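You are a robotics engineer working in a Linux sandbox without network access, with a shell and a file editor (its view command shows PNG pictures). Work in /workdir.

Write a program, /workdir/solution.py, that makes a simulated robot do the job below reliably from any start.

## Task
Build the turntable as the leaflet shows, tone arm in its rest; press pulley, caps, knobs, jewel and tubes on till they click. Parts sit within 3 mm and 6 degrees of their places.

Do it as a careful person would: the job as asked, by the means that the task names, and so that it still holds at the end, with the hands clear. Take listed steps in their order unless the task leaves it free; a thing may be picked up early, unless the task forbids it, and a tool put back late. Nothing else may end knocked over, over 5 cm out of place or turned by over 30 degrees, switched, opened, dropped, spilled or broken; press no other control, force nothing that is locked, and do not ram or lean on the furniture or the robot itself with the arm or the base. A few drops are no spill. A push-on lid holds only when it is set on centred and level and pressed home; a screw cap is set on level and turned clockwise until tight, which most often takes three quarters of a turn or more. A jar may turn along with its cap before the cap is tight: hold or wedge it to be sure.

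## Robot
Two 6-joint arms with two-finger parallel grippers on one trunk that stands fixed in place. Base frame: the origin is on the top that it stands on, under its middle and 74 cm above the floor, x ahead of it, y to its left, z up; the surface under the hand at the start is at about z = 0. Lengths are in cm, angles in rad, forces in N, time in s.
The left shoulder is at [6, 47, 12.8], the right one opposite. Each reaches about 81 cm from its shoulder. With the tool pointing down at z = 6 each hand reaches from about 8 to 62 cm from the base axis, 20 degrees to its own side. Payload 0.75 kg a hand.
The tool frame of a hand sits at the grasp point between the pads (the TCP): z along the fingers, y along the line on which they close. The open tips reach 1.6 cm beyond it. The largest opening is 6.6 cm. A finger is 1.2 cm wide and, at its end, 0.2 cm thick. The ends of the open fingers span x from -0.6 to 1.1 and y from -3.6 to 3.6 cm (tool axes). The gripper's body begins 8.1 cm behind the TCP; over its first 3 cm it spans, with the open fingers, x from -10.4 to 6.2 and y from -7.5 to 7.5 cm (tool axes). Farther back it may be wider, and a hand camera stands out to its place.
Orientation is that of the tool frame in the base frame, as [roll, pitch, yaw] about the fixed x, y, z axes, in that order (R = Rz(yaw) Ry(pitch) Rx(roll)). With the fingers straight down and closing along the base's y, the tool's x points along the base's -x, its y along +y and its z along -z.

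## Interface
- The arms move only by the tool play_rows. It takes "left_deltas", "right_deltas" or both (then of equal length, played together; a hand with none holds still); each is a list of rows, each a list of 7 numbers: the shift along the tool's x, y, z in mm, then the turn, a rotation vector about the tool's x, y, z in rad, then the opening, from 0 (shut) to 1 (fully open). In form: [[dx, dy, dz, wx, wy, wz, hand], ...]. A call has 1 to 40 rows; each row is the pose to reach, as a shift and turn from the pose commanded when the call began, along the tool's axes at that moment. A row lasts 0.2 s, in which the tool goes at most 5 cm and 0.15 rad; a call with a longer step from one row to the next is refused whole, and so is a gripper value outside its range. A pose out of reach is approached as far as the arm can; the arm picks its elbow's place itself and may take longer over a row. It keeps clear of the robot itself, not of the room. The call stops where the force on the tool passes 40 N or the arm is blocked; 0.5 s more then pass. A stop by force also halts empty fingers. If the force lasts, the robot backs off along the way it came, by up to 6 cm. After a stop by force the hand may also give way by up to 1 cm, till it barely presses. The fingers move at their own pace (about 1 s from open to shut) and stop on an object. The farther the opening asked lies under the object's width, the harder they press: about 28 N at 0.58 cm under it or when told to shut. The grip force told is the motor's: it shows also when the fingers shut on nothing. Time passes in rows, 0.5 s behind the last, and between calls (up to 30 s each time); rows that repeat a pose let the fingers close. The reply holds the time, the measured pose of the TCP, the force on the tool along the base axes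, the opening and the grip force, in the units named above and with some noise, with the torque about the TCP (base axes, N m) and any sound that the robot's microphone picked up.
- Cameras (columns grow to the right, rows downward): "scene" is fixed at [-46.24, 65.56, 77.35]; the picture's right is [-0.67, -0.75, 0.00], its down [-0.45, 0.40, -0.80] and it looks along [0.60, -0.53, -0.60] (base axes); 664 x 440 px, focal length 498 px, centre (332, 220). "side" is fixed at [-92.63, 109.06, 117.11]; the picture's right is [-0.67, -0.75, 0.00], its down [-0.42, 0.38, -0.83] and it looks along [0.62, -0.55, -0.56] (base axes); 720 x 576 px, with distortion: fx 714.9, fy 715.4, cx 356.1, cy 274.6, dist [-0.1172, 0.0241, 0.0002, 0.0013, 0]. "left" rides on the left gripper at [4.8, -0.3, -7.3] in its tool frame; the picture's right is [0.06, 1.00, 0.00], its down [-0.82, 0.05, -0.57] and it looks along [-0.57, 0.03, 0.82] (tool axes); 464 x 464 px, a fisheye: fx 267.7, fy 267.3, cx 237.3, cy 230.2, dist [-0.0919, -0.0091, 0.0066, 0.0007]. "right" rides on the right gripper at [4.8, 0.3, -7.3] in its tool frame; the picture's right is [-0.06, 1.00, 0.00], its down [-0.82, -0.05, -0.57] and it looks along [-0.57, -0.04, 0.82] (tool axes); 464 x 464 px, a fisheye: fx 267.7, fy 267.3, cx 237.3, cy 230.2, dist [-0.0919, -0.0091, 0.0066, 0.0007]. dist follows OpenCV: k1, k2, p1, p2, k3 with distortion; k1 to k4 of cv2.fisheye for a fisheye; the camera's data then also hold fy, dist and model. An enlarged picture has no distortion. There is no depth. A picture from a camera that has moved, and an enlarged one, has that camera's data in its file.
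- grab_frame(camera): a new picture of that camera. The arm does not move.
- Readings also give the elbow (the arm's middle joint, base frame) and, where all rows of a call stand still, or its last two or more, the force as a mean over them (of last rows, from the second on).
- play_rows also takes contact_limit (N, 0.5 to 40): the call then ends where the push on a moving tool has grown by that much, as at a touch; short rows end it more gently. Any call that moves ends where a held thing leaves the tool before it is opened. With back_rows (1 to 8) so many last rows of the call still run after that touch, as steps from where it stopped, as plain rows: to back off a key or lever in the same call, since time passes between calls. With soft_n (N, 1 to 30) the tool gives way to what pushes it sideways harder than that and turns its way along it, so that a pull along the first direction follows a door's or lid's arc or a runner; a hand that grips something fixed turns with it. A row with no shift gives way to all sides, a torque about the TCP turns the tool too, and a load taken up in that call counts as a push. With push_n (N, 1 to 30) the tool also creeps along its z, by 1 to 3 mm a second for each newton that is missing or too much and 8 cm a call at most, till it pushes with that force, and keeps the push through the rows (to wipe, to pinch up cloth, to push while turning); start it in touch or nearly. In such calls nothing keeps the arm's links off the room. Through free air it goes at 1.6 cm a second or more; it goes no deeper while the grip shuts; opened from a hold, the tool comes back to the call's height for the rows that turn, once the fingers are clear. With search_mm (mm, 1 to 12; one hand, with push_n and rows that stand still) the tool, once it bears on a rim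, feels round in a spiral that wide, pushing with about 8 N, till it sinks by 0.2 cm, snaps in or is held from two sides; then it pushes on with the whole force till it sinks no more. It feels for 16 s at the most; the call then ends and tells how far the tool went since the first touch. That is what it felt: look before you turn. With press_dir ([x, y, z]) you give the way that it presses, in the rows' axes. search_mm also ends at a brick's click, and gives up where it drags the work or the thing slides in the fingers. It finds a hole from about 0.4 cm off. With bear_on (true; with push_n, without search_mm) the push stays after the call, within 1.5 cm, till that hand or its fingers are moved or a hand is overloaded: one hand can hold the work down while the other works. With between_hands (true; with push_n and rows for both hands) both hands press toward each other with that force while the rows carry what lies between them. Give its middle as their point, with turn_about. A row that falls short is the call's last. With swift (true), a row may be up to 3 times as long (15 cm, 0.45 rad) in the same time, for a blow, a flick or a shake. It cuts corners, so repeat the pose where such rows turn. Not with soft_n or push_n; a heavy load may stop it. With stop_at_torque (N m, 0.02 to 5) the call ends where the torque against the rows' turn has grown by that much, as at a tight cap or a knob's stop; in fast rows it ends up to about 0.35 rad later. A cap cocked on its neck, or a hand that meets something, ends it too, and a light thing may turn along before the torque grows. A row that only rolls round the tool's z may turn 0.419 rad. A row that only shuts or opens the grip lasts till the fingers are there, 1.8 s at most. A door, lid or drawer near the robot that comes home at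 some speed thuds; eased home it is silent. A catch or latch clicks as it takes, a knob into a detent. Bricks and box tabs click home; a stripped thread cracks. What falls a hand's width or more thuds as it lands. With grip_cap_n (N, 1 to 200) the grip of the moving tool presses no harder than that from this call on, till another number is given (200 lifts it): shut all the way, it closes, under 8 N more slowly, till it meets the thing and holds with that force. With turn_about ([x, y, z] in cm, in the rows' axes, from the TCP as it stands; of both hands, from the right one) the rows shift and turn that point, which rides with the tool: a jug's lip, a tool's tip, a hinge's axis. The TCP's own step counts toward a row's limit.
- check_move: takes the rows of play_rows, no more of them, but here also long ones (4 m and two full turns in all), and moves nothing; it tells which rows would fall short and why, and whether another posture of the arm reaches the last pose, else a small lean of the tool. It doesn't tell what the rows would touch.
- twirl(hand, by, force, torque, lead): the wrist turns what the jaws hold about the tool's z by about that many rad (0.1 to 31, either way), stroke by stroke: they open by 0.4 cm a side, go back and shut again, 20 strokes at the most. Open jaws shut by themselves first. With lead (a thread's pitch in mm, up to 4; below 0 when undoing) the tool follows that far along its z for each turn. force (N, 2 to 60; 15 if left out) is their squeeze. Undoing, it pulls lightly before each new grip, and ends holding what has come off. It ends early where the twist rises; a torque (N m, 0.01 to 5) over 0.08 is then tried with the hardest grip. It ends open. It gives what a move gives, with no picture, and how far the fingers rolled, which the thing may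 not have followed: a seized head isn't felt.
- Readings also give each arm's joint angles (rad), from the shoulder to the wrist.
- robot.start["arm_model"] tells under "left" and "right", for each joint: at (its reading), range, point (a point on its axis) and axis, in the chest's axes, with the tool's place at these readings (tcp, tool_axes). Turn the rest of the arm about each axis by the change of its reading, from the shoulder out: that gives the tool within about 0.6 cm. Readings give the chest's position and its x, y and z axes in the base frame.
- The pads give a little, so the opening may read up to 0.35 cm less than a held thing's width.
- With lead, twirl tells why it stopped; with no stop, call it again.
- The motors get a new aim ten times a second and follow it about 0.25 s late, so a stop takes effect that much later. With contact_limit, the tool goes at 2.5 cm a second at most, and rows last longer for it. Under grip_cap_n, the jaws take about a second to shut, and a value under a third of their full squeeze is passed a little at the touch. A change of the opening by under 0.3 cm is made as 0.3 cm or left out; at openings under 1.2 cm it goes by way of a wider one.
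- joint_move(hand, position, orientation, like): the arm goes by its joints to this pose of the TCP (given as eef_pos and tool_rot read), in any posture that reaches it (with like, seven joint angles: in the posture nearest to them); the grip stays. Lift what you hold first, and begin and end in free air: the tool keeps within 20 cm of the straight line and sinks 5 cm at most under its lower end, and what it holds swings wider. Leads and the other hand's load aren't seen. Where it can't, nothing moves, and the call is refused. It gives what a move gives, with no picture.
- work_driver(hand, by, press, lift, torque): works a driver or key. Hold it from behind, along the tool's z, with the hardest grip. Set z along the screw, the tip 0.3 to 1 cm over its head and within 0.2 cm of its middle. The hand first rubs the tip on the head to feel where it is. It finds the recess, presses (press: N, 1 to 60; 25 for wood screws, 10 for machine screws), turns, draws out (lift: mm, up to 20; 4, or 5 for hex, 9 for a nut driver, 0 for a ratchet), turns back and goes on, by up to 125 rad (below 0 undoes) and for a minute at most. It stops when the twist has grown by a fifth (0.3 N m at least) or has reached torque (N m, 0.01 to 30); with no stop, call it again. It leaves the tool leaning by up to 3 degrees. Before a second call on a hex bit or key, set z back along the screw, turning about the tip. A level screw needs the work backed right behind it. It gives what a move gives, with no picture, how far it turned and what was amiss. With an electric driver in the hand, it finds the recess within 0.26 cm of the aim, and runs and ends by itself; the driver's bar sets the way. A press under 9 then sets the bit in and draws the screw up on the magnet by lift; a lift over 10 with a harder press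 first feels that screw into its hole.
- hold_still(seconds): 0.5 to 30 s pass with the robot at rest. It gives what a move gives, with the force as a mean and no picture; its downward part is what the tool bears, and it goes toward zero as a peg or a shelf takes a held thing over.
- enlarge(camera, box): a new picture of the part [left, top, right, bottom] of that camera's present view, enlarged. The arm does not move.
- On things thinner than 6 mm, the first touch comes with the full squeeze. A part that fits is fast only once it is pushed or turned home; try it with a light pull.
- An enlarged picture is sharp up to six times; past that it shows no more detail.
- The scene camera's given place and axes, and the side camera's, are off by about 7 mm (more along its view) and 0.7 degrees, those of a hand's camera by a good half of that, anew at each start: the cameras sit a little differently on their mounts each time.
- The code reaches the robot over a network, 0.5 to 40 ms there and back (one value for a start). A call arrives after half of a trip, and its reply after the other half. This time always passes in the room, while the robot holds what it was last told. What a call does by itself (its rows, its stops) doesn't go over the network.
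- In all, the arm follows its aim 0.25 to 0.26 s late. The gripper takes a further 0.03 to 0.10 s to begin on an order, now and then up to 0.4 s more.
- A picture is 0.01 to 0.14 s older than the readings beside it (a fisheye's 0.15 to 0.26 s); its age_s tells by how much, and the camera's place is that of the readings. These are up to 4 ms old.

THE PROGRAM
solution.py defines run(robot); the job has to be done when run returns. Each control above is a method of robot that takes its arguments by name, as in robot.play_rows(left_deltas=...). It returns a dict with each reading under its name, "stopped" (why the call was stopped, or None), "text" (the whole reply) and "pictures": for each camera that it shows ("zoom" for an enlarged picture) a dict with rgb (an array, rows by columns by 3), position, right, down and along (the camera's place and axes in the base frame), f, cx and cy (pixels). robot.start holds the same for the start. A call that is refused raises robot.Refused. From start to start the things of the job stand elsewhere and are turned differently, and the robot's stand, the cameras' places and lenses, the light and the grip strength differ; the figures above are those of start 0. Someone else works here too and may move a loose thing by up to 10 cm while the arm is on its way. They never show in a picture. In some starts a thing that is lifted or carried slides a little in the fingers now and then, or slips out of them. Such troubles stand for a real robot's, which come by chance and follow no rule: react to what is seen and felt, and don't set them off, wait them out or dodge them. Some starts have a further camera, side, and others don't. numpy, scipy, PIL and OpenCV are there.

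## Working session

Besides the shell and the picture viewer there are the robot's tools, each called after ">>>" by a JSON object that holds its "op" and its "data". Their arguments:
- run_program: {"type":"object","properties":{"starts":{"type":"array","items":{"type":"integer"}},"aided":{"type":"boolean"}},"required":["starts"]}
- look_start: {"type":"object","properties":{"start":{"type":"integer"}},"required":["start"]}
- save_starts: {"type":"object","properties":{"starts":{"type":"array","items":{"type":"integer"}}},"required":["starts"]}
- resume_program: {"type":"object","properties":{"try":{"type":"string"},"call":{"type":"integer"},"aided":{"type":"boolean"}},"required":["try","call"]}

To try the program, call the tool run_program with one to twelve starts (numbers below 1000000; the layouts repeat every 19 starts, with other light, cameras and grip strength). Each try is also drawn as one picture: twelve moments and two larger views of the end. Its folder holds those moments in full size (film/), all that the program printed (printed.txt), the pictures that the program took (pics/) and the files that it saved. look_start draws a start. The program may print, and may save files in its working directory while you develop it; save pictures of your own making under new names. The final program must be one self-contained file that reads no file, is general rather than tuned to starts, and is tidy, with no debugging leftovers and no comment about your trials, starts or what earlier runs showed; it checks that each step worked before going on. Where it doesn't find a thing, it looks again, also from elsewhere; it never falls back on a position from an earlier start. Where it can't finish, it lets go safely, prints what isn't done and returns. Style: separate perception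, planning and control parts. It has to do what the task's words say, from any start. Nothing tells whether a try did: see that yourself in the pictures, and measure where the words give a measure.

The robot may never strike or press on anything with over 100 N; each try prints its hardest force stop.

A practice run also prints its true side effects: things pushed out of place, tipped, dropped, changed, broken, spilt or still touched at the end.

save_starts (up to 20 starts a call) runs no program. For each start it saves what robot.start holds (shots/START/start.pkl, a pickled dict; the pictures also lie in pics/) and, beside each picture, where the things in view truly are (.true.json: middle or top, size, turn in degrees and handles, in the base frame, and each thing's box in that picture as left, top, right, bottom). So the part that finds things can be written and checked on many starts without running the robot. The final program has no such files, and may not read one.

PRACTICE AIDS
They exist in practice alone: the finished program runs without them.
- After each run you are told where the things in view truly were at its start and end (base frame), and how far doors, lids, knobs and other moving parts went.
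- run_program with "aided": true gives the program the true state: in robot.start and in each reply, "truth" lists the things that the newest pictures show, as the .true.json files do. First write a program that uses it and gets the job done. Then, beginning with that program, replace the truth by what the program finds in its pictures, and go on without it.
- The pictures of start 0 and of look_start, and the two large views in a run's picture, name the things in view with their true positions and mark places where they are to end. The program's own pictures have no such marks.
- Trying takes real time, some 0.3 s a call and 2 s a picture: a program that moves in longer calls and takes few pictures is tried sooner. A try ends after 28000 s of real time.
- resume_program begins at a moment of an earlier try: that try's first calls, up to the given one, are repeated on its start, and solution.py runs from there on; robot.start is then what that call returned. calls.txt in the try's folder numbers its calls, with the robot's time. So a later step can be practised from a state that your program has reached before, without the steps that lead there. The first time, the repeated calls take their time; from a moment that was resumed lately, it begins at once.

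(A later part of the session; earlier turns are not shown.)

>>> {"op": "run_program", "data": {"starts": [5]}}

```text
start 5: the program ran to its end; ended at 50 s after 19 calls; force stops 0; side effects: none; picture: runs/014_start5/film.png
truly, at the start (base frame, cm): turntable plinth middle [31.7, -4.7, 5.5], turned -160.0 degrees; motor middle [8.3, 34.5, 2.3], turned -125.0 degrees; idler wheel middle [27.0, 43.7, 0.5], turned -177.0 degrees; thrust bearing middle [15.7, 22.9, 0.6], turned -32.0 degrees; drive drum middle [42.2, 45.4, 1.3], turned 101.0 degrees; platter middle [34.7, 26.2, 1.9], turned -82.0 degrees; counterweight middle [33.5, -43.6, 0.7], turned -118.0 degrees; arm rest middle [26.4, -49.7, 2.9], turned 9.0 degrees; arm pillar middle [27.7, -56.2, 2.9], turned -79.0 degrees; capacitor middle [33.0, -32.3, 1.9], turned 84.0 degrees; tone arm middle [33.5, -23.8, 1.6], turned -90.0 degrees; motor pulley middle [20.8, -43.2, 0.7], turned -142.0 degrees; idler cap middle [21.8, -54.8, 0.6], turned -118.0 degrees; spindle cap middle [31.3, -27.7, 0.7], turned -153.0 degrees; lamp jewel middle [40.8, -41.5, 0.7], turned 120.0 degrees; plain knob middle [45.7, -32.6, 0.9], turned -56.0 degrees
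truly, at the end (base frame, cm): turntable plinth middle [31.7, -4.7, 5.5], turned -160.0 degrees; motor middle [8.3, 34.5, 2.3], turned -125.0 degrees; idler wheel middle [27.0, 43.7, 0.5], turned -177.0 degrees; thrust bearing middle [15.7, 22.9, 0.6], turned -32.0 degrees; drive drum middle [42.2, 45.4, 1.3], turned 101.0 degrees; platter middle [34.7, 26.2, 1.9], turned -82.0 degrees; counterweight middle [33.5, -43.6, 0.7], turned -118.0 degrees; arm rest middle [26.4, -49.7, 2.9], turned 9.0 degrees; arm pillar middle [27.7, -56.2, 2.9], turned -79.0 degrees; capacitor middle [33.0, -32.3, 1.9], turned 84.0 degrees; tone arm middle [33.5, -23.8, 1.6], turned -90.0 degrees; motor pulley middle [20.8, -43.2, 0.7], turned -142.0 degrees; idler cap middle [21.8, -54.8, 0.6], turned -118.0 degrees; spindle cap middle [31.3, -27.7, 0.7], turned -153.0 degrees; lamp jewel middle [40.8, -41.5, 0.7], turned 120.0 degrees; plain knob middle [45.7, -32.6, 0.9], turned -56.0 degrees
0.8 [-0.43, -1.23] 0.07 read 0.821 0.82  back [-1.95, -0.03]
0.65 [-0.21, -1.74] 0.49 read 0.68 0.677  back [-2.01, 0.05]
0.6 [-0.69, -0.78] -0.11 read 0.614 0.616  back [-2.02, 0.15]
0.55 [-0.28, -1.5] 0.31 read 0.576 0.569  back [-2.12, 0.21]
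0.5 [-0.49, -1.12] 0.14 read 0.519 0.518  back [-2.31, 0.42]
0.45 [-0.67, -0.91] -0.0 read 0.466 0.469  back [-2.0, -0.04]
0.4 [0.01, -2.17] 0.69 read 0.438 0.436  back [-1.81, -0.35]
0.3 [-1.03, -0.06] -0.38 read 0.301 0.288  back [-1.76, -0.43]
```

```bash
cd /workdir && ls && wc -l src/*.py && cat dev/build.sh
```

```text
data
dev
exp
pics
runs
shots
solution.py
src
start0
    13 src/00_head.py
   238 src/10_geometry.py
   176 src/15_kit.py
    75 src/18_arm.py
    28 src/20_hand.py
   101 src/22_room.py
   195 src/30_picture.py
    90 src/35_calibration.py
   197 src/38_view.py
   180 src/39_parts.py
   194 src/50_routes.py
   243 src/55_moves.py
   131 src/60_control.py
    66 src/65_rig.py
   116 src/70_scout.py
   169 src/80_fitter.py
    15 src/90_run.py
  2227 total
#!/bin/bash
# build.sh [extra files...] : concatenates src (and extras) into solution.py
cd /workdir; cat src/*.py "$@" > solution.py; python3 -c "import ast;ast.parse(open('solution.py').read())"
```

```bash
cd /workdir && cat src/00_head.py src/10_geometry.py src/15_kit.py src/18_arm.py src/20_hand.py
```

```text
import collections
import copy
import functools
import itertools
import math
from dataclasses import dataclass, field

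import cv2
import numpy as np
from scipy.optimize import least_squares, linear_sum_assignment
from scipy.spatial import ConvexHull
from scipy.spatial.transform import Rotation

# =============================================================================
# Geometry: poses, and the two kinds of solid that everything is described with
# =============================================================================

UP = np.array([0.0, 0.0, 1.0])


def rot(vector):
    return Rotation.from_rotvec(vector).as_matrix()


def rotvec(matrix):
    return Rotation.from_matrix(matrix).as_rotvec()


def rot_y(angle):
    c, s = math.cos(angle), math.sin(angle)
    return np.array([[c, 0.0, s], [0.0, 1.0, 0.0], [-s, 0.0, c]])


def rot_z(angle):
    c, s = math.cos(angle), math.sin(angle)
    return np.array([[c, -s, 0.0], [s, c, 0.0], [0.0, 0.0, 1.0]])


def pose(position=(0.0, 0.0, 0.0), rotation=None):
    T = np.eye(4)
    T[:3, 3] = position
    if rotation is not None:
        T[:3, :3] = rotation
    return T


def inverse(T):
    return pose(-T[:3, :3].T @ T[:3, 3], T[:3, :3].T)


def apply(T, points):
    return np.asarray(points, float) @ T[:3, :3].T + T[:3, 3]


def shifted(T, shift):
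    return pose(T[:3, 3] + shift, T[:3, :3])


def nudged(T, step):
    """T shifted by step[:3] and turned about its own origin by step[3:], both in the outer axes."""
    return pose(T[:3, 3] + step[:3], rot(step[3:]) @ T[:3, :3])


def difference(T, origin):
    """The step that nudges `origin` into T."""
    return np.concatenate([T[:3, 3] - origin[:3, 3], rotvec(T[:3, :3] @ origin[:3, :3].T)])


def unit(vector):
    return vector / (np.linalg.norm(vector, axis=-1, keepdims=True) + 1e-12)


def wrap(angle):
    return (angle + math.pi) % (2 * math.pi) - math.pi


def yaw_of(T):
    return math.atan2(T[1, 0], T[0, 0])


def turn_between(a, b):
    """The shortest rotation that takes direction a to direction b."""
    axis = np.cross(a, b)
    return rot(unit(axis) * math.atan2(np.linalg.norm(axis), np.dot(a, b)))


def sample_line(a, b, spacing):
    count = max(2, int(np.linalg.norm(b - a) / spacing))
    share = (np.arange(count)[:, None] + 0.5) / count
    return a + share * (b - a), np.tile(unit(b - a), (count, 1))


def sample_circle(radius, z, spacing):
    count = max(10, int(2 * math.pi * radius / spacing))
    angle = np.arange(count) * 2 * math.pi / count
    c, s = np.cos(angle), np.sin(angle)
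    return np.stack([radius * c, radius * s, np.full(count, z)], 1), np.stack([-s, c, 0 * s], 1)


class Lathe:
    """A turned solid. `profile` runs up its outside as (radius, height).

    `rings` are the circles that show on it, if other than the profile's corners.
    """

    def __init__(self, profile, rings=None, at=None):
        self.profile = np.array(profile, float)
        self.rings = list(profile if rings is None else rings)
        self.at = np.eye(4) if at is None else at
        self.radius = self.profile[:, 0].max()
        self.foot, self.top = self.profile[0, 1], self.profile[-1, 1]
        self.cones = [(a, b) for a, b in zip(self.profile, self.profile[1:]) if b[1] > a[1]]
        self.centre = apply(self.at, [0, 0, (self.foot + self.top) / 2])
        self.extent = math.hypot(self.radius, (self.top - self.foot) / 2)
        self.slim = self.radius < 3.0 and self.top - self.foot > 0.15

    def moved(self, T):
        other = copy.copy(self)
        other.at, other.centre = T @ self.at, apply(T, self.centre)
        return other

    def edges(self, eye, spacing):
        """Points and tangents along all creases and along the outline as seen from `eye`."""
        eye = apply(inverse(self.at), eye)
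        pieces = [(np.zeros((0, 3)),) * 2] + [sample_circle(r, z, spacing) for r, z in self.rings]
        away, bearing = math.hypot(eye[0], eye[1]), math.atan2(eye[1], eye[0])
        for (r0, z0), (r1, z1) in self.cones:
            level = r0 + (r1 - r0) * (eye[2] - z0) / (z1 - z0)
            if abs(level) < away and math.hypot(r1 - r0, z1 - z0) > 2 * spacing:
                for angle in bearing + np.array([-1, 1]) * math.acos(level / away):
                    out = np.array([math.cos(angle), math.sin(angle), 0.0])
                    pieces.append(sample_line(out * r0 + UP * z0, out * r1 + UP * z1, spacing))
        points, tangents = map(np.concatenate, zip(*pieces))
        return apply(self.at, points), tangents @ self.at[:3, :3].T

    def hides(self, eye, points, skin=0.012):
        """For each point, whether this solid lies between it and the eye."""
        back = inverse(self.at)
        p = apply(back, points)
        d = apply(back, eye) - p
        dz = np.where(np.abs(d[:, 2]) < 1e-9, 1e-9, d[:, 2])
        hidden = np.zeros(len(p), bool)
        for (r0, z0), (r1, z1) in self.cones:
            ta, tb = (z0 + skin / 4 - p[:, 2]) / dz, (z1 - skin / 4 - p[:, 2]) / dz
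            lo, hi = np.maximum(np.minimum(ta, tb), 0.0), np.minimum(np.maximum(ta, tb), 1.0)
            slope = (r1 - r0) / (z1 - z0)
            r, dr = r0 - skin + slope * (p[:, 2] - z0), slope * dz
            a = d[:, 0] ** 2 + d[:, 1] ** 2 - dr ** 2
            b = p[:, 0] * d[:, 0] + p[:, 1] * d[:, 1] - r * dr
            c = p[:, 0] ** 2 + p[:, 1] ** 2 - r ** 2
            for t in (lo, hi, np.clip(-b / np.maximum(a, 1e-9), lo, hi)):
                hidden |= (lo < hi) & ((a * t + 2 * b) * t + c < 0)
        return hidden

    def distance(self, points):
        """Signed distance from the solid, taken as a stack of cylinders."""
        p = apply(inverse(self.at), points)
        radial = np.hypot(p[..., 0], p[..., 1])
        nearest = np.inf
        for (r0, z0), (r1, z1) in self.cones:
            out, off = radial - max(r0, r1), np.maximum(z0 - p[..., 2], p[..., 2] - z1)
            gap = np.hypot(np.maximum(out, 0), np.maximum(off, 0)) + np.minimum(np.maximum(out, off), 0)
            nearest = np.minimum(nearest, gap)
        return nearest

    def surface(self, spacing):
        """Points spread over the side and the ends."""
        heights = np.linspace(self.foot, self.top, int((self.top - self.foot) / spacing) + 2)
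        circles = [(np.interp(z, self.profile[:, 1], self.profile[:, 0]), z) for z in heights]
        circles += [(r, self.foot) for r in np.arange(0, self.profile[0, 0], spacing)]
        return apply(self.at, np.concatenate([sample_circle(r, z, spacing)[0] for r, z in circles]))


class Block:
    """A convex solid with the given corners. `creases`, if given, pairs the corners of the edges that show."""

    def __init__(self, corners, creases=None):
        self.corners = np.array(corners, float)
        hull = ConvexHull(self.corners)
        self.planes = hull.equations[np.unique(hull.equations.round(6), axis=0, return_index=True)[1]]
        self.creases = creases or [np.delete(simplex, k) for i, simplex in enumerate(hull.simplices)
                                   for k, j in enumerate(hull.neighbors[i])
                                   if i < j and hull.equations[i, :3] @ hull.equations[j, :3] < 0.97]
        self.centre = (self.corners.min(0) + self.corners.max(0)) / 2
        self.extent = np.linalg.norm(self.corners - self.centre, axis=1).max()
        self.slim = self.extent < 4.0

    def moved(self, T):
        other = copy.copy(self)
        normals = self.planes[:, :3] @ T[:3, :3].T
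        other.planes = np.column_stack([normals, self.planes[:, 3] - normals @ T[:3, 3]])
        other.corners, other.centre = apply(T, self.corners), apply(T, self.centre)
        return other

    def edges(self, eye, spacing):
        pieces = [sample_line(self.corners[i], self.corners[j], spacing) for i, j in self.creases]
        return tuple(map(np.concatenate, zip(*pieces)))

    def hides(self, eye, points, skin=0.012):
        height = points @ self.planes[:, :3].T + self.planes[:, 3] + skin
        rate = (eye - points) @ self.planes[:, :3].T
        t = -height / np.where(np.abs(rate) < 1e-9, 1e-9, rate)
        return np.where(rate <= -1e-9, t, 0.0).max(1).clip(0) < np.where(rate > -1e-9, t, 1.0).min(1).clip(None, 1)

    def distance(self, points):
        """Signed distance from the farthest face plane: never more than the true distance."""
        return (points @ self.planes[:, :3].T + self.planes[:, 3]).max(-1)

    def surface(self, spacing):
        low, high = self.corners.min(0), self.corners.max(0)
        axes = [np.linspace(a, b, int((b - a) / spacing) + 2) for a, b in zip(low, high)]
        grid = np.stack(np.meshgrid(*axes), -1).reshape(-1, 3)
        depth = self.distance(grid)
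        return np.concatenate([self.corners, self.edges(None, spacing)[0], grid[(depth < 1e-6) & (depth > -spacing / 2)]])


def box(x, y, z):
    return Block(list(itertools.product(x, y, z)))


def post(x, y, profile, rings=None):
    return Lathe(profile, rings, pose((x, y, 0.0)))


def rod(start, end, radius):
    along = np.subtract(end, start)
    return Lathe([(radius, 0.0), (radius, np.linalg.norm(along))], [], pose(start, turn_between(UP, unit(along))))


def moved(solids, T):
    return [solid.moved(T) for solid in solids]


def hidden_by(solids, eye, points):
    """For each point, whether any of the solids hides it from the eye."""
    hidden = np.zeros(len(points), bool)
    rays = unit(points - eye)
    for solid in solids:
        to_centre = solid.centre - eye
        near = ~hidden & (to_centre @ to_centre - (rays @ to_centre) ** 2 < solid.extent ** 2)
        if near.any():
            hidden[near] = solid.hides(eye, points[near])
    return hidden


def visible_edges(solids, eye, spacing):
    points, tangents = map(np.concatenate, zip(*[solid.edges(eye, spacing) for solid in solids]))
    seen = ~hidden_by(solids, eye, points)
    return points[seen], tangents[seen]


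# =============================================================================
# The kit: shapes of the plinth and the parts (cm), and the leaflet's steps
# =============================================================================

DECK_HEIGHT = 4.6     # the plinth's frame lies in the middle of its deck


def pin(x, y, radius, foot, top):
    tip = max(radius - 0.12, radius * 2 / 3)
    return post(x, y, [(radius, foot), (radius, top - 0.22), (tip, top)], [(radius, foot), (tip, top)])


def socket(x, y, outer, inner, height):
    return post(x, y, [(outer, 0.0), (outer, height - 0.13)], [(outer, 0.0), (outer, height), (inner, height - 0.12)])


def knob_shaft(x, y):
    corners = [(x + 0.605 * math.sin(k * math.pi / 3), y + 0.605 * math.cos(k * math.pi / 3), z)
               for k in range(6) for z in (0.0, 0.21)]
    return [Block(corners), pin(x, y, 0.3, 0.21, 1.2)]


WELL, IDLER_PIN, SPINDLE = (-12.82, 0.5), (-11.14, 2.45), (-7.0, 0.5)
LAMP, CAPACITOR_RING, PILLAR_PIN, REST_PEG = (1.8, -9.0), (1.2, 8.8), (6.2, 5.5), (6.2, -3.5)
KNOB_SHAFTS = [(-14.9, -8.3), (13.8, -3.8), (13.8, -8.2)]
TUBE_SOCKETS = [(13.8, 8.5), (13.8, 4.6), (13.8, 0.7)]

PLINTH = [box((-17.0, 17.0), (-11.0, 11.0), (-3.72, 0.0)),
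          post(*WELL, [(1.97, -0.1), (1.97, 0.02)], [(1.97, 0.025)]),
          post(*IDLER_PIN, [(0.5, 0.0), (0.5, 1.4)]), pin(*IDLER_PIN, 0.3, 1.4, 3.0),
          pin(*SPINDLE, 0.36, 0.0, 6.32),
          post(*LAMP, [(0.9, 0.0), (0.9, 0.23)], [(0.9, 0.23)]), pin(*LAMP, 0.4, 0.23, 1.03),
          socket(*CAPACITOR_RING, 1.325, 1.037, 1.0), pin(*PILLAR_PIN, 0.4, 0.0, 2.2),
          Block([(REST_PEG[0] + i * x, REST_PEG[1] + j * y, z) for i in (-1, 1) for j in (-1, 1)
                 for x, y, z in ((0.3, 0.6, 0.0), (0.3, 0.6, 1.41), (0.176, 0.475, 1.62))]),
          *[solid for shaft in KNOB_SHAFTS for solid in knob_shaft(*shaft)],
          *[socket(*place, 1.428, 1.14, 0.7) for place in TUBE_SOCKETS]]


def wheel(radius, height, bore, *marks, chamfer=0.06):
    side = [(radius, chamfer), (radius, height - chamfer), (radius - chamfer, height)]
    return [Lathe([(radius - chamfer, 0.0), *side], side + [(r, height) for r in (bore, *marks)])]


def cap(radius, shoulder, crown, height, *marks):
    profile = [(radius, 0.0), (radius, shoulder), (crown, height)]
    return [Lathe(profile, profile + [(r, height) for r in marks])]


# Hues against that of the green table (see `hue`): the usual one, and its spread.
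PAINTS = {"table": ((0.0, 0.0, -0.1), (0.05, 0.05, 0.35)), "wood": ((0.75, -0.12, -0.3), (0.17, 0.13, 0.35)),
          "black": ((0.16, 0.21, -0.8), (0.06, 0.07, 0.32)), "steel": ((0.15, 0.21, 0.2), (0.05, 0.05, 0.33)),
          "cream": ((0.19, 0.08, 0.25), (0.06, 0.07, 0.4)), "glass": ((0.1, 0.13, -0.38), (0.06, 0.08, 0.28)),
          "brass": ((0.41, -0.8, -0.4), (0.11, 0.28, 0.45)), "brown": ((0.37, 0.01, -0.8), (0.11, 0.08, 0.3)),
          "orange": ((0.62, -0.38, -0.25), (0.13, 0.18, 0.4)), "red": ((1.15, 0.07, -0.48), (0.16, 0.11, 0.32)),
          "green": ((-0.83, -0.48, -0.48), (0.18, 0.12, 0.3)), "blue": ((-0.2, 0.53, -0.15), (0.12, 0.12, 0.35))}


def band(colour, radius, height):
    """A circle of points where a part has this colour."""
    return colour, sample_circle(radius + 0.005, height + 0.005, 0.35)[0]


def stripe(colour, start, end):
    return colour, sample_line(np.array(start), np.array(end), 0.25)[0]


@dataclass(eq=False)
class Kind:
    """A kind of part. Its frame lies at its foot, z up along the axis by which it is fitted."""
    name: str
    solids: list
    paint: list
    widths: dict        # between the fingers, for each way round that it may be held
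    hold: float         # how high above its foot the fingertips end
    turns: int = 0      # 0 if it is round, else how many ways round look the same

    def __post_init__(self):
        self.points = np.concatenate([solid.surface(0.3) for solid in self.solids])
        self.centre = (self.points.min(0) + self.points.max(0)) / 2
        self.extent = np.linalg.norm(self.points - self.centre, axis=1).max()
        self.height = self.points[:, 2].max()
        self.painted = np.concatenate([points for _, points in self.paint])
        self.paints = [colour for colour, points in self.paint for _ in points]


MOTOR = Kind("motor",
             [Lathe([(1.5, 0.0), (1.6, 0.1), (1.6, 3.3), (1.5, 3.4)], [(1.6, 0.1), (1.6, 3.3), (1.5, 3.4), (0.42, 3.42)]),
              pin(0, 0, 0.2, 3.4, 4.6)],
             [band("steel", 1.2, 3.4), band("steel", 0.7, 3.4), band("brass", 0.3, 3.42)], {0: 3.2}, 2.65)
PULLEY = Kind("motor pulley", cap(0.75, 1.0, 0.45, 1.3),
              [band("brass", 0.25, 1.3), band("brass", 0.6, 1.15)], {0: 1.5}, 0.35)
IDLER = Kind("idler wheel", wheel(1.74, 0.9, 0.435, 1.2),
             [band("steel", 0.8, 0.9), band("black", 1.46, 0.9)], {0: 3.48}, 0.25)
BEARING = Kind("thrust bearing", wheel(1.1, 1.2, 0.495),
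               [band("steel", 0.77, 1.2)], {0: 2.2}, 0.35)
DRUM = Kind("drive drum", wheel(2.7, 2.5, 0.495, chamfer=0.1),
            [band("blue", 1.0, 2.5), band("blue", 2.2, 2.5)], {0: 5.4}, 1.4)
IDLER_CAP = Kind("idler cap", cap(0.7, 0.75, 0.4, 1.05),
                 [band("red", 0.2, 1.05), band("red", 0.55, 0.9)], {0: 1.4}, 0.22)
JEWEL = Kind("lamp jewel", cap(0.8, 1.1, 0.5, 1.4),
             [band("green", 0.25, 1.4), band("green", 0.65, 1.25)], {0: 1.6}, 0.35)
KNOB = Kind("knob", cap(1.16, 1.42, 0.86, 1.72, 0.7),
            [band("brass", 0.4, 1.75), band("cream", 1.0, 1.58), band("cream", 1.16, 0.9)], {0: 2.3}, 0.5)
CAPACITOR = Kind("capacitor",
                 [Lathe([(0.9, 0.0), (1.0, 0.1), (1.0, 3.7), (0.9, 3.8)], [(1.0, 0.1), (0.9, 3.8), (0.7, 3.8)])],
                 [band("steel", 0.4, 3.8), band("orange", 0.82, 3.8), band("orange", 1.0, 3.0), band("orange", 1.0, 2.0)],
                 {0: 2.0}, 2.0)
TUBE = Kind("tube",
            [Lathe([(1.0, 0.0), (1.1, 0.15), (1.1, 1.6), (1.06, 1.6), (1.06, 4.4), (0.76, 5.0), (0.3, 5.3)],
                   [(1.0, 0.0), (1.1, 1.6)])],
            [band("brown", 1.1, 0.5), band("brown", 1.1, 1.15), band("glass", 1.06, 2.4), band("glass", 1.06, 3.4)],
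            {0: 2.12}, 2.3)
PLATTER = Kind("platter",
               [Lathe([(9.0, 0.0), (9.0, 2.4), (8.9, 2.5), (1.9, 2.5), (1.9, 3.72), (1.82, 3.8)],
                      [(9.0, 2.4), (8.73, 2.5), (1.9, 2.51), (1.9, 3.72), (0.495, 3.8)])],
               [band("cream", 1.2, 3.8), band("black", 3.5, 2.5), band("black", 8.0, 2.5)], {0: 3.8}, 2.8)
SPINDLE_CAP = Kind("spindle cap", cap(0.96, 1.05, 0.66, 1.35),
                   [band("black", 0.35, 1.35), band("black", 0.8, 1.2)], {0: 1.92}, 0.35)
REST = Kind("arm rest",
            [box((-0.94, 0.94), (-1.2, 1.2), (0.0, 2.05)), box((-0.8, 0.8), (-0.56, 0.56), (2.05, 4.8)),
             *[Block([(side * x, y, z) for y in (-0.56, 0.56)
                      for x, z in ((0.5, 4.8), (0.8, 4.8), (0.8, 5.82), (0.5, 5.5))]) for side in (1, -1)]],
            [stripe("black", (x, y, 2.1), (x, y, 4.7)) for x, y in ((0.81, 0), (-0.81, 0), (0, 0.57), (0, -0.57))]
            + [stripe("black", (-0.6, y, z), (0.6, y, z)) for y, z in ((0.9, 2.06), (-0.9, 2.06), (0.0, 4.81))],
            {0: 1.12, 90: 1.6}, 3.0, turns=2)
PILLAR = Kind("arm pillar",
              [Lathe([(1.3, 0.0), (1.3, 2.4), (0.9, 3.0), (0.9, 3.98)], [(1.3, 0.05), (1.3, 2.4), (0.9, 3.98)]),
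               pin(0, 0, 0.35, 3.98, 5.78)],
              [band("steel", 0.63, 3.98), band("steel", 0.08, 5.78)], {0: 2.6}, 1.3)
TONE_ARM = Kind("tone arm",
                [Lathe([(1.07, 0.0), (1.07, 2.0)], [(1.07, 0.02), (1.07, 2.0), (0.48, 2.0)]),
                 box((-0.5, 0.5), (0.85, 4.3), (0.9, 1.6)), pin(0, 3.45, 0.3, 1.6, 3.05),
                 rod((0, -1.0, 1.3), (0, -12.1, 1.3), 0.33), box((-0.86, 0.86), (-15.25, -12.1), (1.0, 1.6)),
                 box((-0.72, 0.72), (-14.95, -12.8), (0.0, 1.0))],
                [band("black", 0.78, 2.0), stripe("black", (0, 1.3, 1.61), (0, 2.8, 1.61)),
                 stripe("steel", (0, -2.0, 1.64), (0, -11.0, 1.64)), stripe("black", (0, -12.5, 1.61), (0, -15.0, 1.61))],
                {90: 2.14, -90: 2.14}, 0.6, turns=1)
COUNTERWEIGHT = Kind("counterweight", wheel(1.25, 1.3, 0.435),
                     [band("steel", 0.8, 1.3)], {0: 2.5}, 0.4)


@dataclass(eq=False)
class Seat:
    """Where a part belongs, in the plinth's frame."""
    kind: Kind
    place: tuple
    height: float       # of the part's foot once it is home
    mouth: float        # of the part's foot when it first meets its pin or socket
    clicks: bool = False

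    @property
    def pose(self):
        return pose((*self.place, self.height))

    @property
    def solids(self):
        return moved(self.kind.solids, self.pose)


STEPS = [Seat(MOTOR, WELL, -2.4, 0.0),
         Seat(PULLEY, WELL, 1.3, 2.2, clicks=True),
         Seat(IDLER, IDLER_PIN, 1.4, 3.0), Seat(BEARING, SPINDLE, 0.0, 6.32),
         Seat(DRUM, SPINDLE, 1.2, 6.32), Seat(IDLER_CAP, IDLER_PIN, 2.35, 3.0, clicks=True),
         Seat(JEWEL, LAMP, 0.25, 1.03, clicks=True),
         *[Seat(KNOB, shaft, 0.25, 1.2, clicks=True) for shaft in KNOB_SHAFTS],
         Seat(CAPACITOR, CAPACITOR_RING, 0.0, 1.0),
         *[Seat(TUBE, place, 0.0, 0.7, clicks=True) for place in TUBE_SOCKETS],
         Seat(PLATTER, SPINDLE, 1.7, 4.3),
         Seat(SPINDLE_CAP, SPINDLE, 5.5, 6.32, clicks=True),
         Seat(REST, REST_PEG, 0.0, 1.62), Seat(PILLAR, PILLAR_PIN, 0.0, 2.2),
         Seat(TONE_ARM, PILLAR_PIN, 3.98, 5.78),
         Seat(COUNTERWEIGHT, (PILLAR_PIN[0], PILLAR_PIN[1] + 3.45), 5.58, 7.03)]
KINDS = list(dict.fromkeys(seat.kind for seat in STEPS))


# =============================================================================
# The robot: kinematics of an arm, and the shape of a hand
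# =============================================================================

SIDES = ("left", "right")
SHOULDER = {"left": np.array([6.0, 47.0, 12.8]), "right": np.array([6.0, -47.0, 12.8])}
UPPER_ARM, ELBOW_KINK = math.hypot(30.0, 5.955), math.atan2(5.955, 30.0)
FOREARM, WRIST_TO_TOOL = 30.0, 19.97

# Joints: waist, shoulder, elbow, forearm roll, wrist pitch, wrist roll. The limits leave room for calibration.
JOINT_LOW = np.array([-2.9, -1.7, 0.42, -2.9, 0.2, -2.9])
JOINT_HIGH = np.array([2.9, 1.19, 2.9, 2.9, 2.14, 2.9])
JOINT_STIFFNESS = np.array([43.0, 265.0, 227.0, 10.4, 37.0, 10.4])     # N m / rad


def joint_frames(side, q):
    """The axis of each joint, a point on that axis, and the tool's pose."""
    waist = rot_z(q[0])
    elbow = SHOULDER[side] + waist @ rot_y(q[1] + ELBOW_KINK)[:, 2] * UPPER_ARM
    forearm = waist @ rot_y(q[1] + q[2]) @ rot_z(q[3])
    wrist = elbow + forearm[:, 2] * FOREARM
    tool = forearm @ rot_y(q[4]) @ rot_z(q[5])
    axes = np.array([UP, waist[:, 1], waist[:, 1], forearm[:, 2], forearm[:, 1], tool[:, 2]])
    points = np.array([SHOULDER[side], SHOULDER[side], elbow, wrist, wrist, wrist])
    return axes, points, pose(wrist + tool[:, 2] * WRIST_TO_TOOL, tool)


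def tool_pose(side, q):
    return joint_frames(side, q)[2]


def joints_for(side, T):
    """The joint angles that give a tool pose; the arm is left stretched towards a pose that is too far."""
    wrist = T[:3, 3] - WRIST_TO_TOOL * T[:3, 2] - SHOULDER[side]
    waist, out = math.atan2(wrist[1], wrist[0]), math.hypot(wrist[0], wrist[1])
    cosine = min(max((wrist @ wrist - UPPER_ARM ** 2 - FOREARM ** 2) / (2 * UPPER_ARM * FOREARM), -1.0), 1.0)
    bend = math.acos(cosine)
    lean = math.atan2(out, wrist[2]) - math.atan2(FOREARM * math.sin(bend), UPPER_ARM + FOREARM * cosine)
    M = (rot_z(waist) @ rot_y(lean + bend)).T @ T[:3, :3]
    return np.array([waist, lean - ELBOW_KINK, bend + ELBOW_KINK, math.atan2(M[1, 2], M[0, 2]),
                     math.acos(min(max(M[2, 2], -1.0), 1.0)), math.atan2(M[2, 1], -M[2, 0])])


def within_limits(q, slack=0.0):
    return bool(np.all((q > JOINT_LOW - slack) & (q < JOINT_HIGH + slack)))


def gravity_load(side, q):
    """Roughly the torque (N m) that the arm's own weight puts on each joint."""
    axes, points, tool = joint_frames(side, q)
    shoulder, elbow, wrist = points[1:4]
    links = [(0.8, shoulder + 0.65 * (elbow - shoulder), 2), (0.9, (elbow + wrist) / 2, 3),
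             (1.0, wrist + 8 * tool[:3, 2] - 0.5 * tool[:3, 0], 6)]
    load = np.zeros(6)
    for mass, centre, joints in links:
        lever = centre - points[:joints]
        load[:joints] += 0.0981 * mass * (axes[:joints, 1] * lever[:, 0] - axes[:joints, 0] * lever[:, 1])
    return load


def wind_up(side, q, force, point):
    """How far each joint's aim must lead it for the hand to push with this force at this point."""
    axes, points, _ = joint_frames(side, q)
    return np.cross(axes, (point - points) / 100) @ force / JOINT_STIFFNESS


def hand_down(position, heading, tilt=0.0):
    """A tool pose with the fingers down, the camera looking towards `heading`, and the tips swung that way."""
    return pose(position, rot_z(heading) @ rot_y(math.pi - tilt))


def heading_to(side, point):
    return math.atan2(point[1] - SHOULDER[side][1], point[0] - SHOULDER[side][0])


# =============================================================================
# The hand's shape, in the tool frame
# =============================================================================

TIP_X, TIP_Z = 0.33, 1.6      # middle of the fingertips' ends
PINCH = np.array([TIP_X, 0.0, TIP_Z - 0.3])     # the point of the tool that is put on a part's axis
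FULL_OPENING = 6.6

# Sections through one shut finger, from the tip back: (z, least x, most x, inner y, outer y).
FINGER_SECTIONS = [(TIP_Z, -0.19, 0.85, -0.01, 0.04), (-2.0, -1.5, 1.62, 0.355, 1.51),
                   (-4.8, -3.2, 3.5, 0.6, 2.8), (-7.3, -2.8, 3.0, 0.5, 2.8)]

HAND_BODY = [box((-3.4, 3.6), (-7.7, 7.7), (-9.9, -7.35)),       # rail
             box((-11.2, -3.0), (-2.5, 2.5), (-14.0, -9.0)),     # bracket
             box((-3.2, 3.2), (-3.5, 3.5), (-22.0, -9.9)),       # wrist
             box((3.0, 6.4), (-1.4, 1.4), (-9.6, -7.0))]         # camera


@functools.lru_cache(maxsize=64)
def fingers(opening):
    """The solids of both fingers; the first two are the tips, with the edges that the hand's camera sees."""
    solids = []
    for pair in zip(FINGER_SECTIONS, FINGER_SECTIONS[1:]):
        corners = np.array([(x, y + opening / 2, z) for z, x0, x1, y0, y1 in pair for y in (y0, y1) for x in (x0, x1)])
        solids += [Block(corners * [1, side, 1], [(0, 1), (0, 4), (3, 7)]) for side in (1, -1)]
    return solids
```

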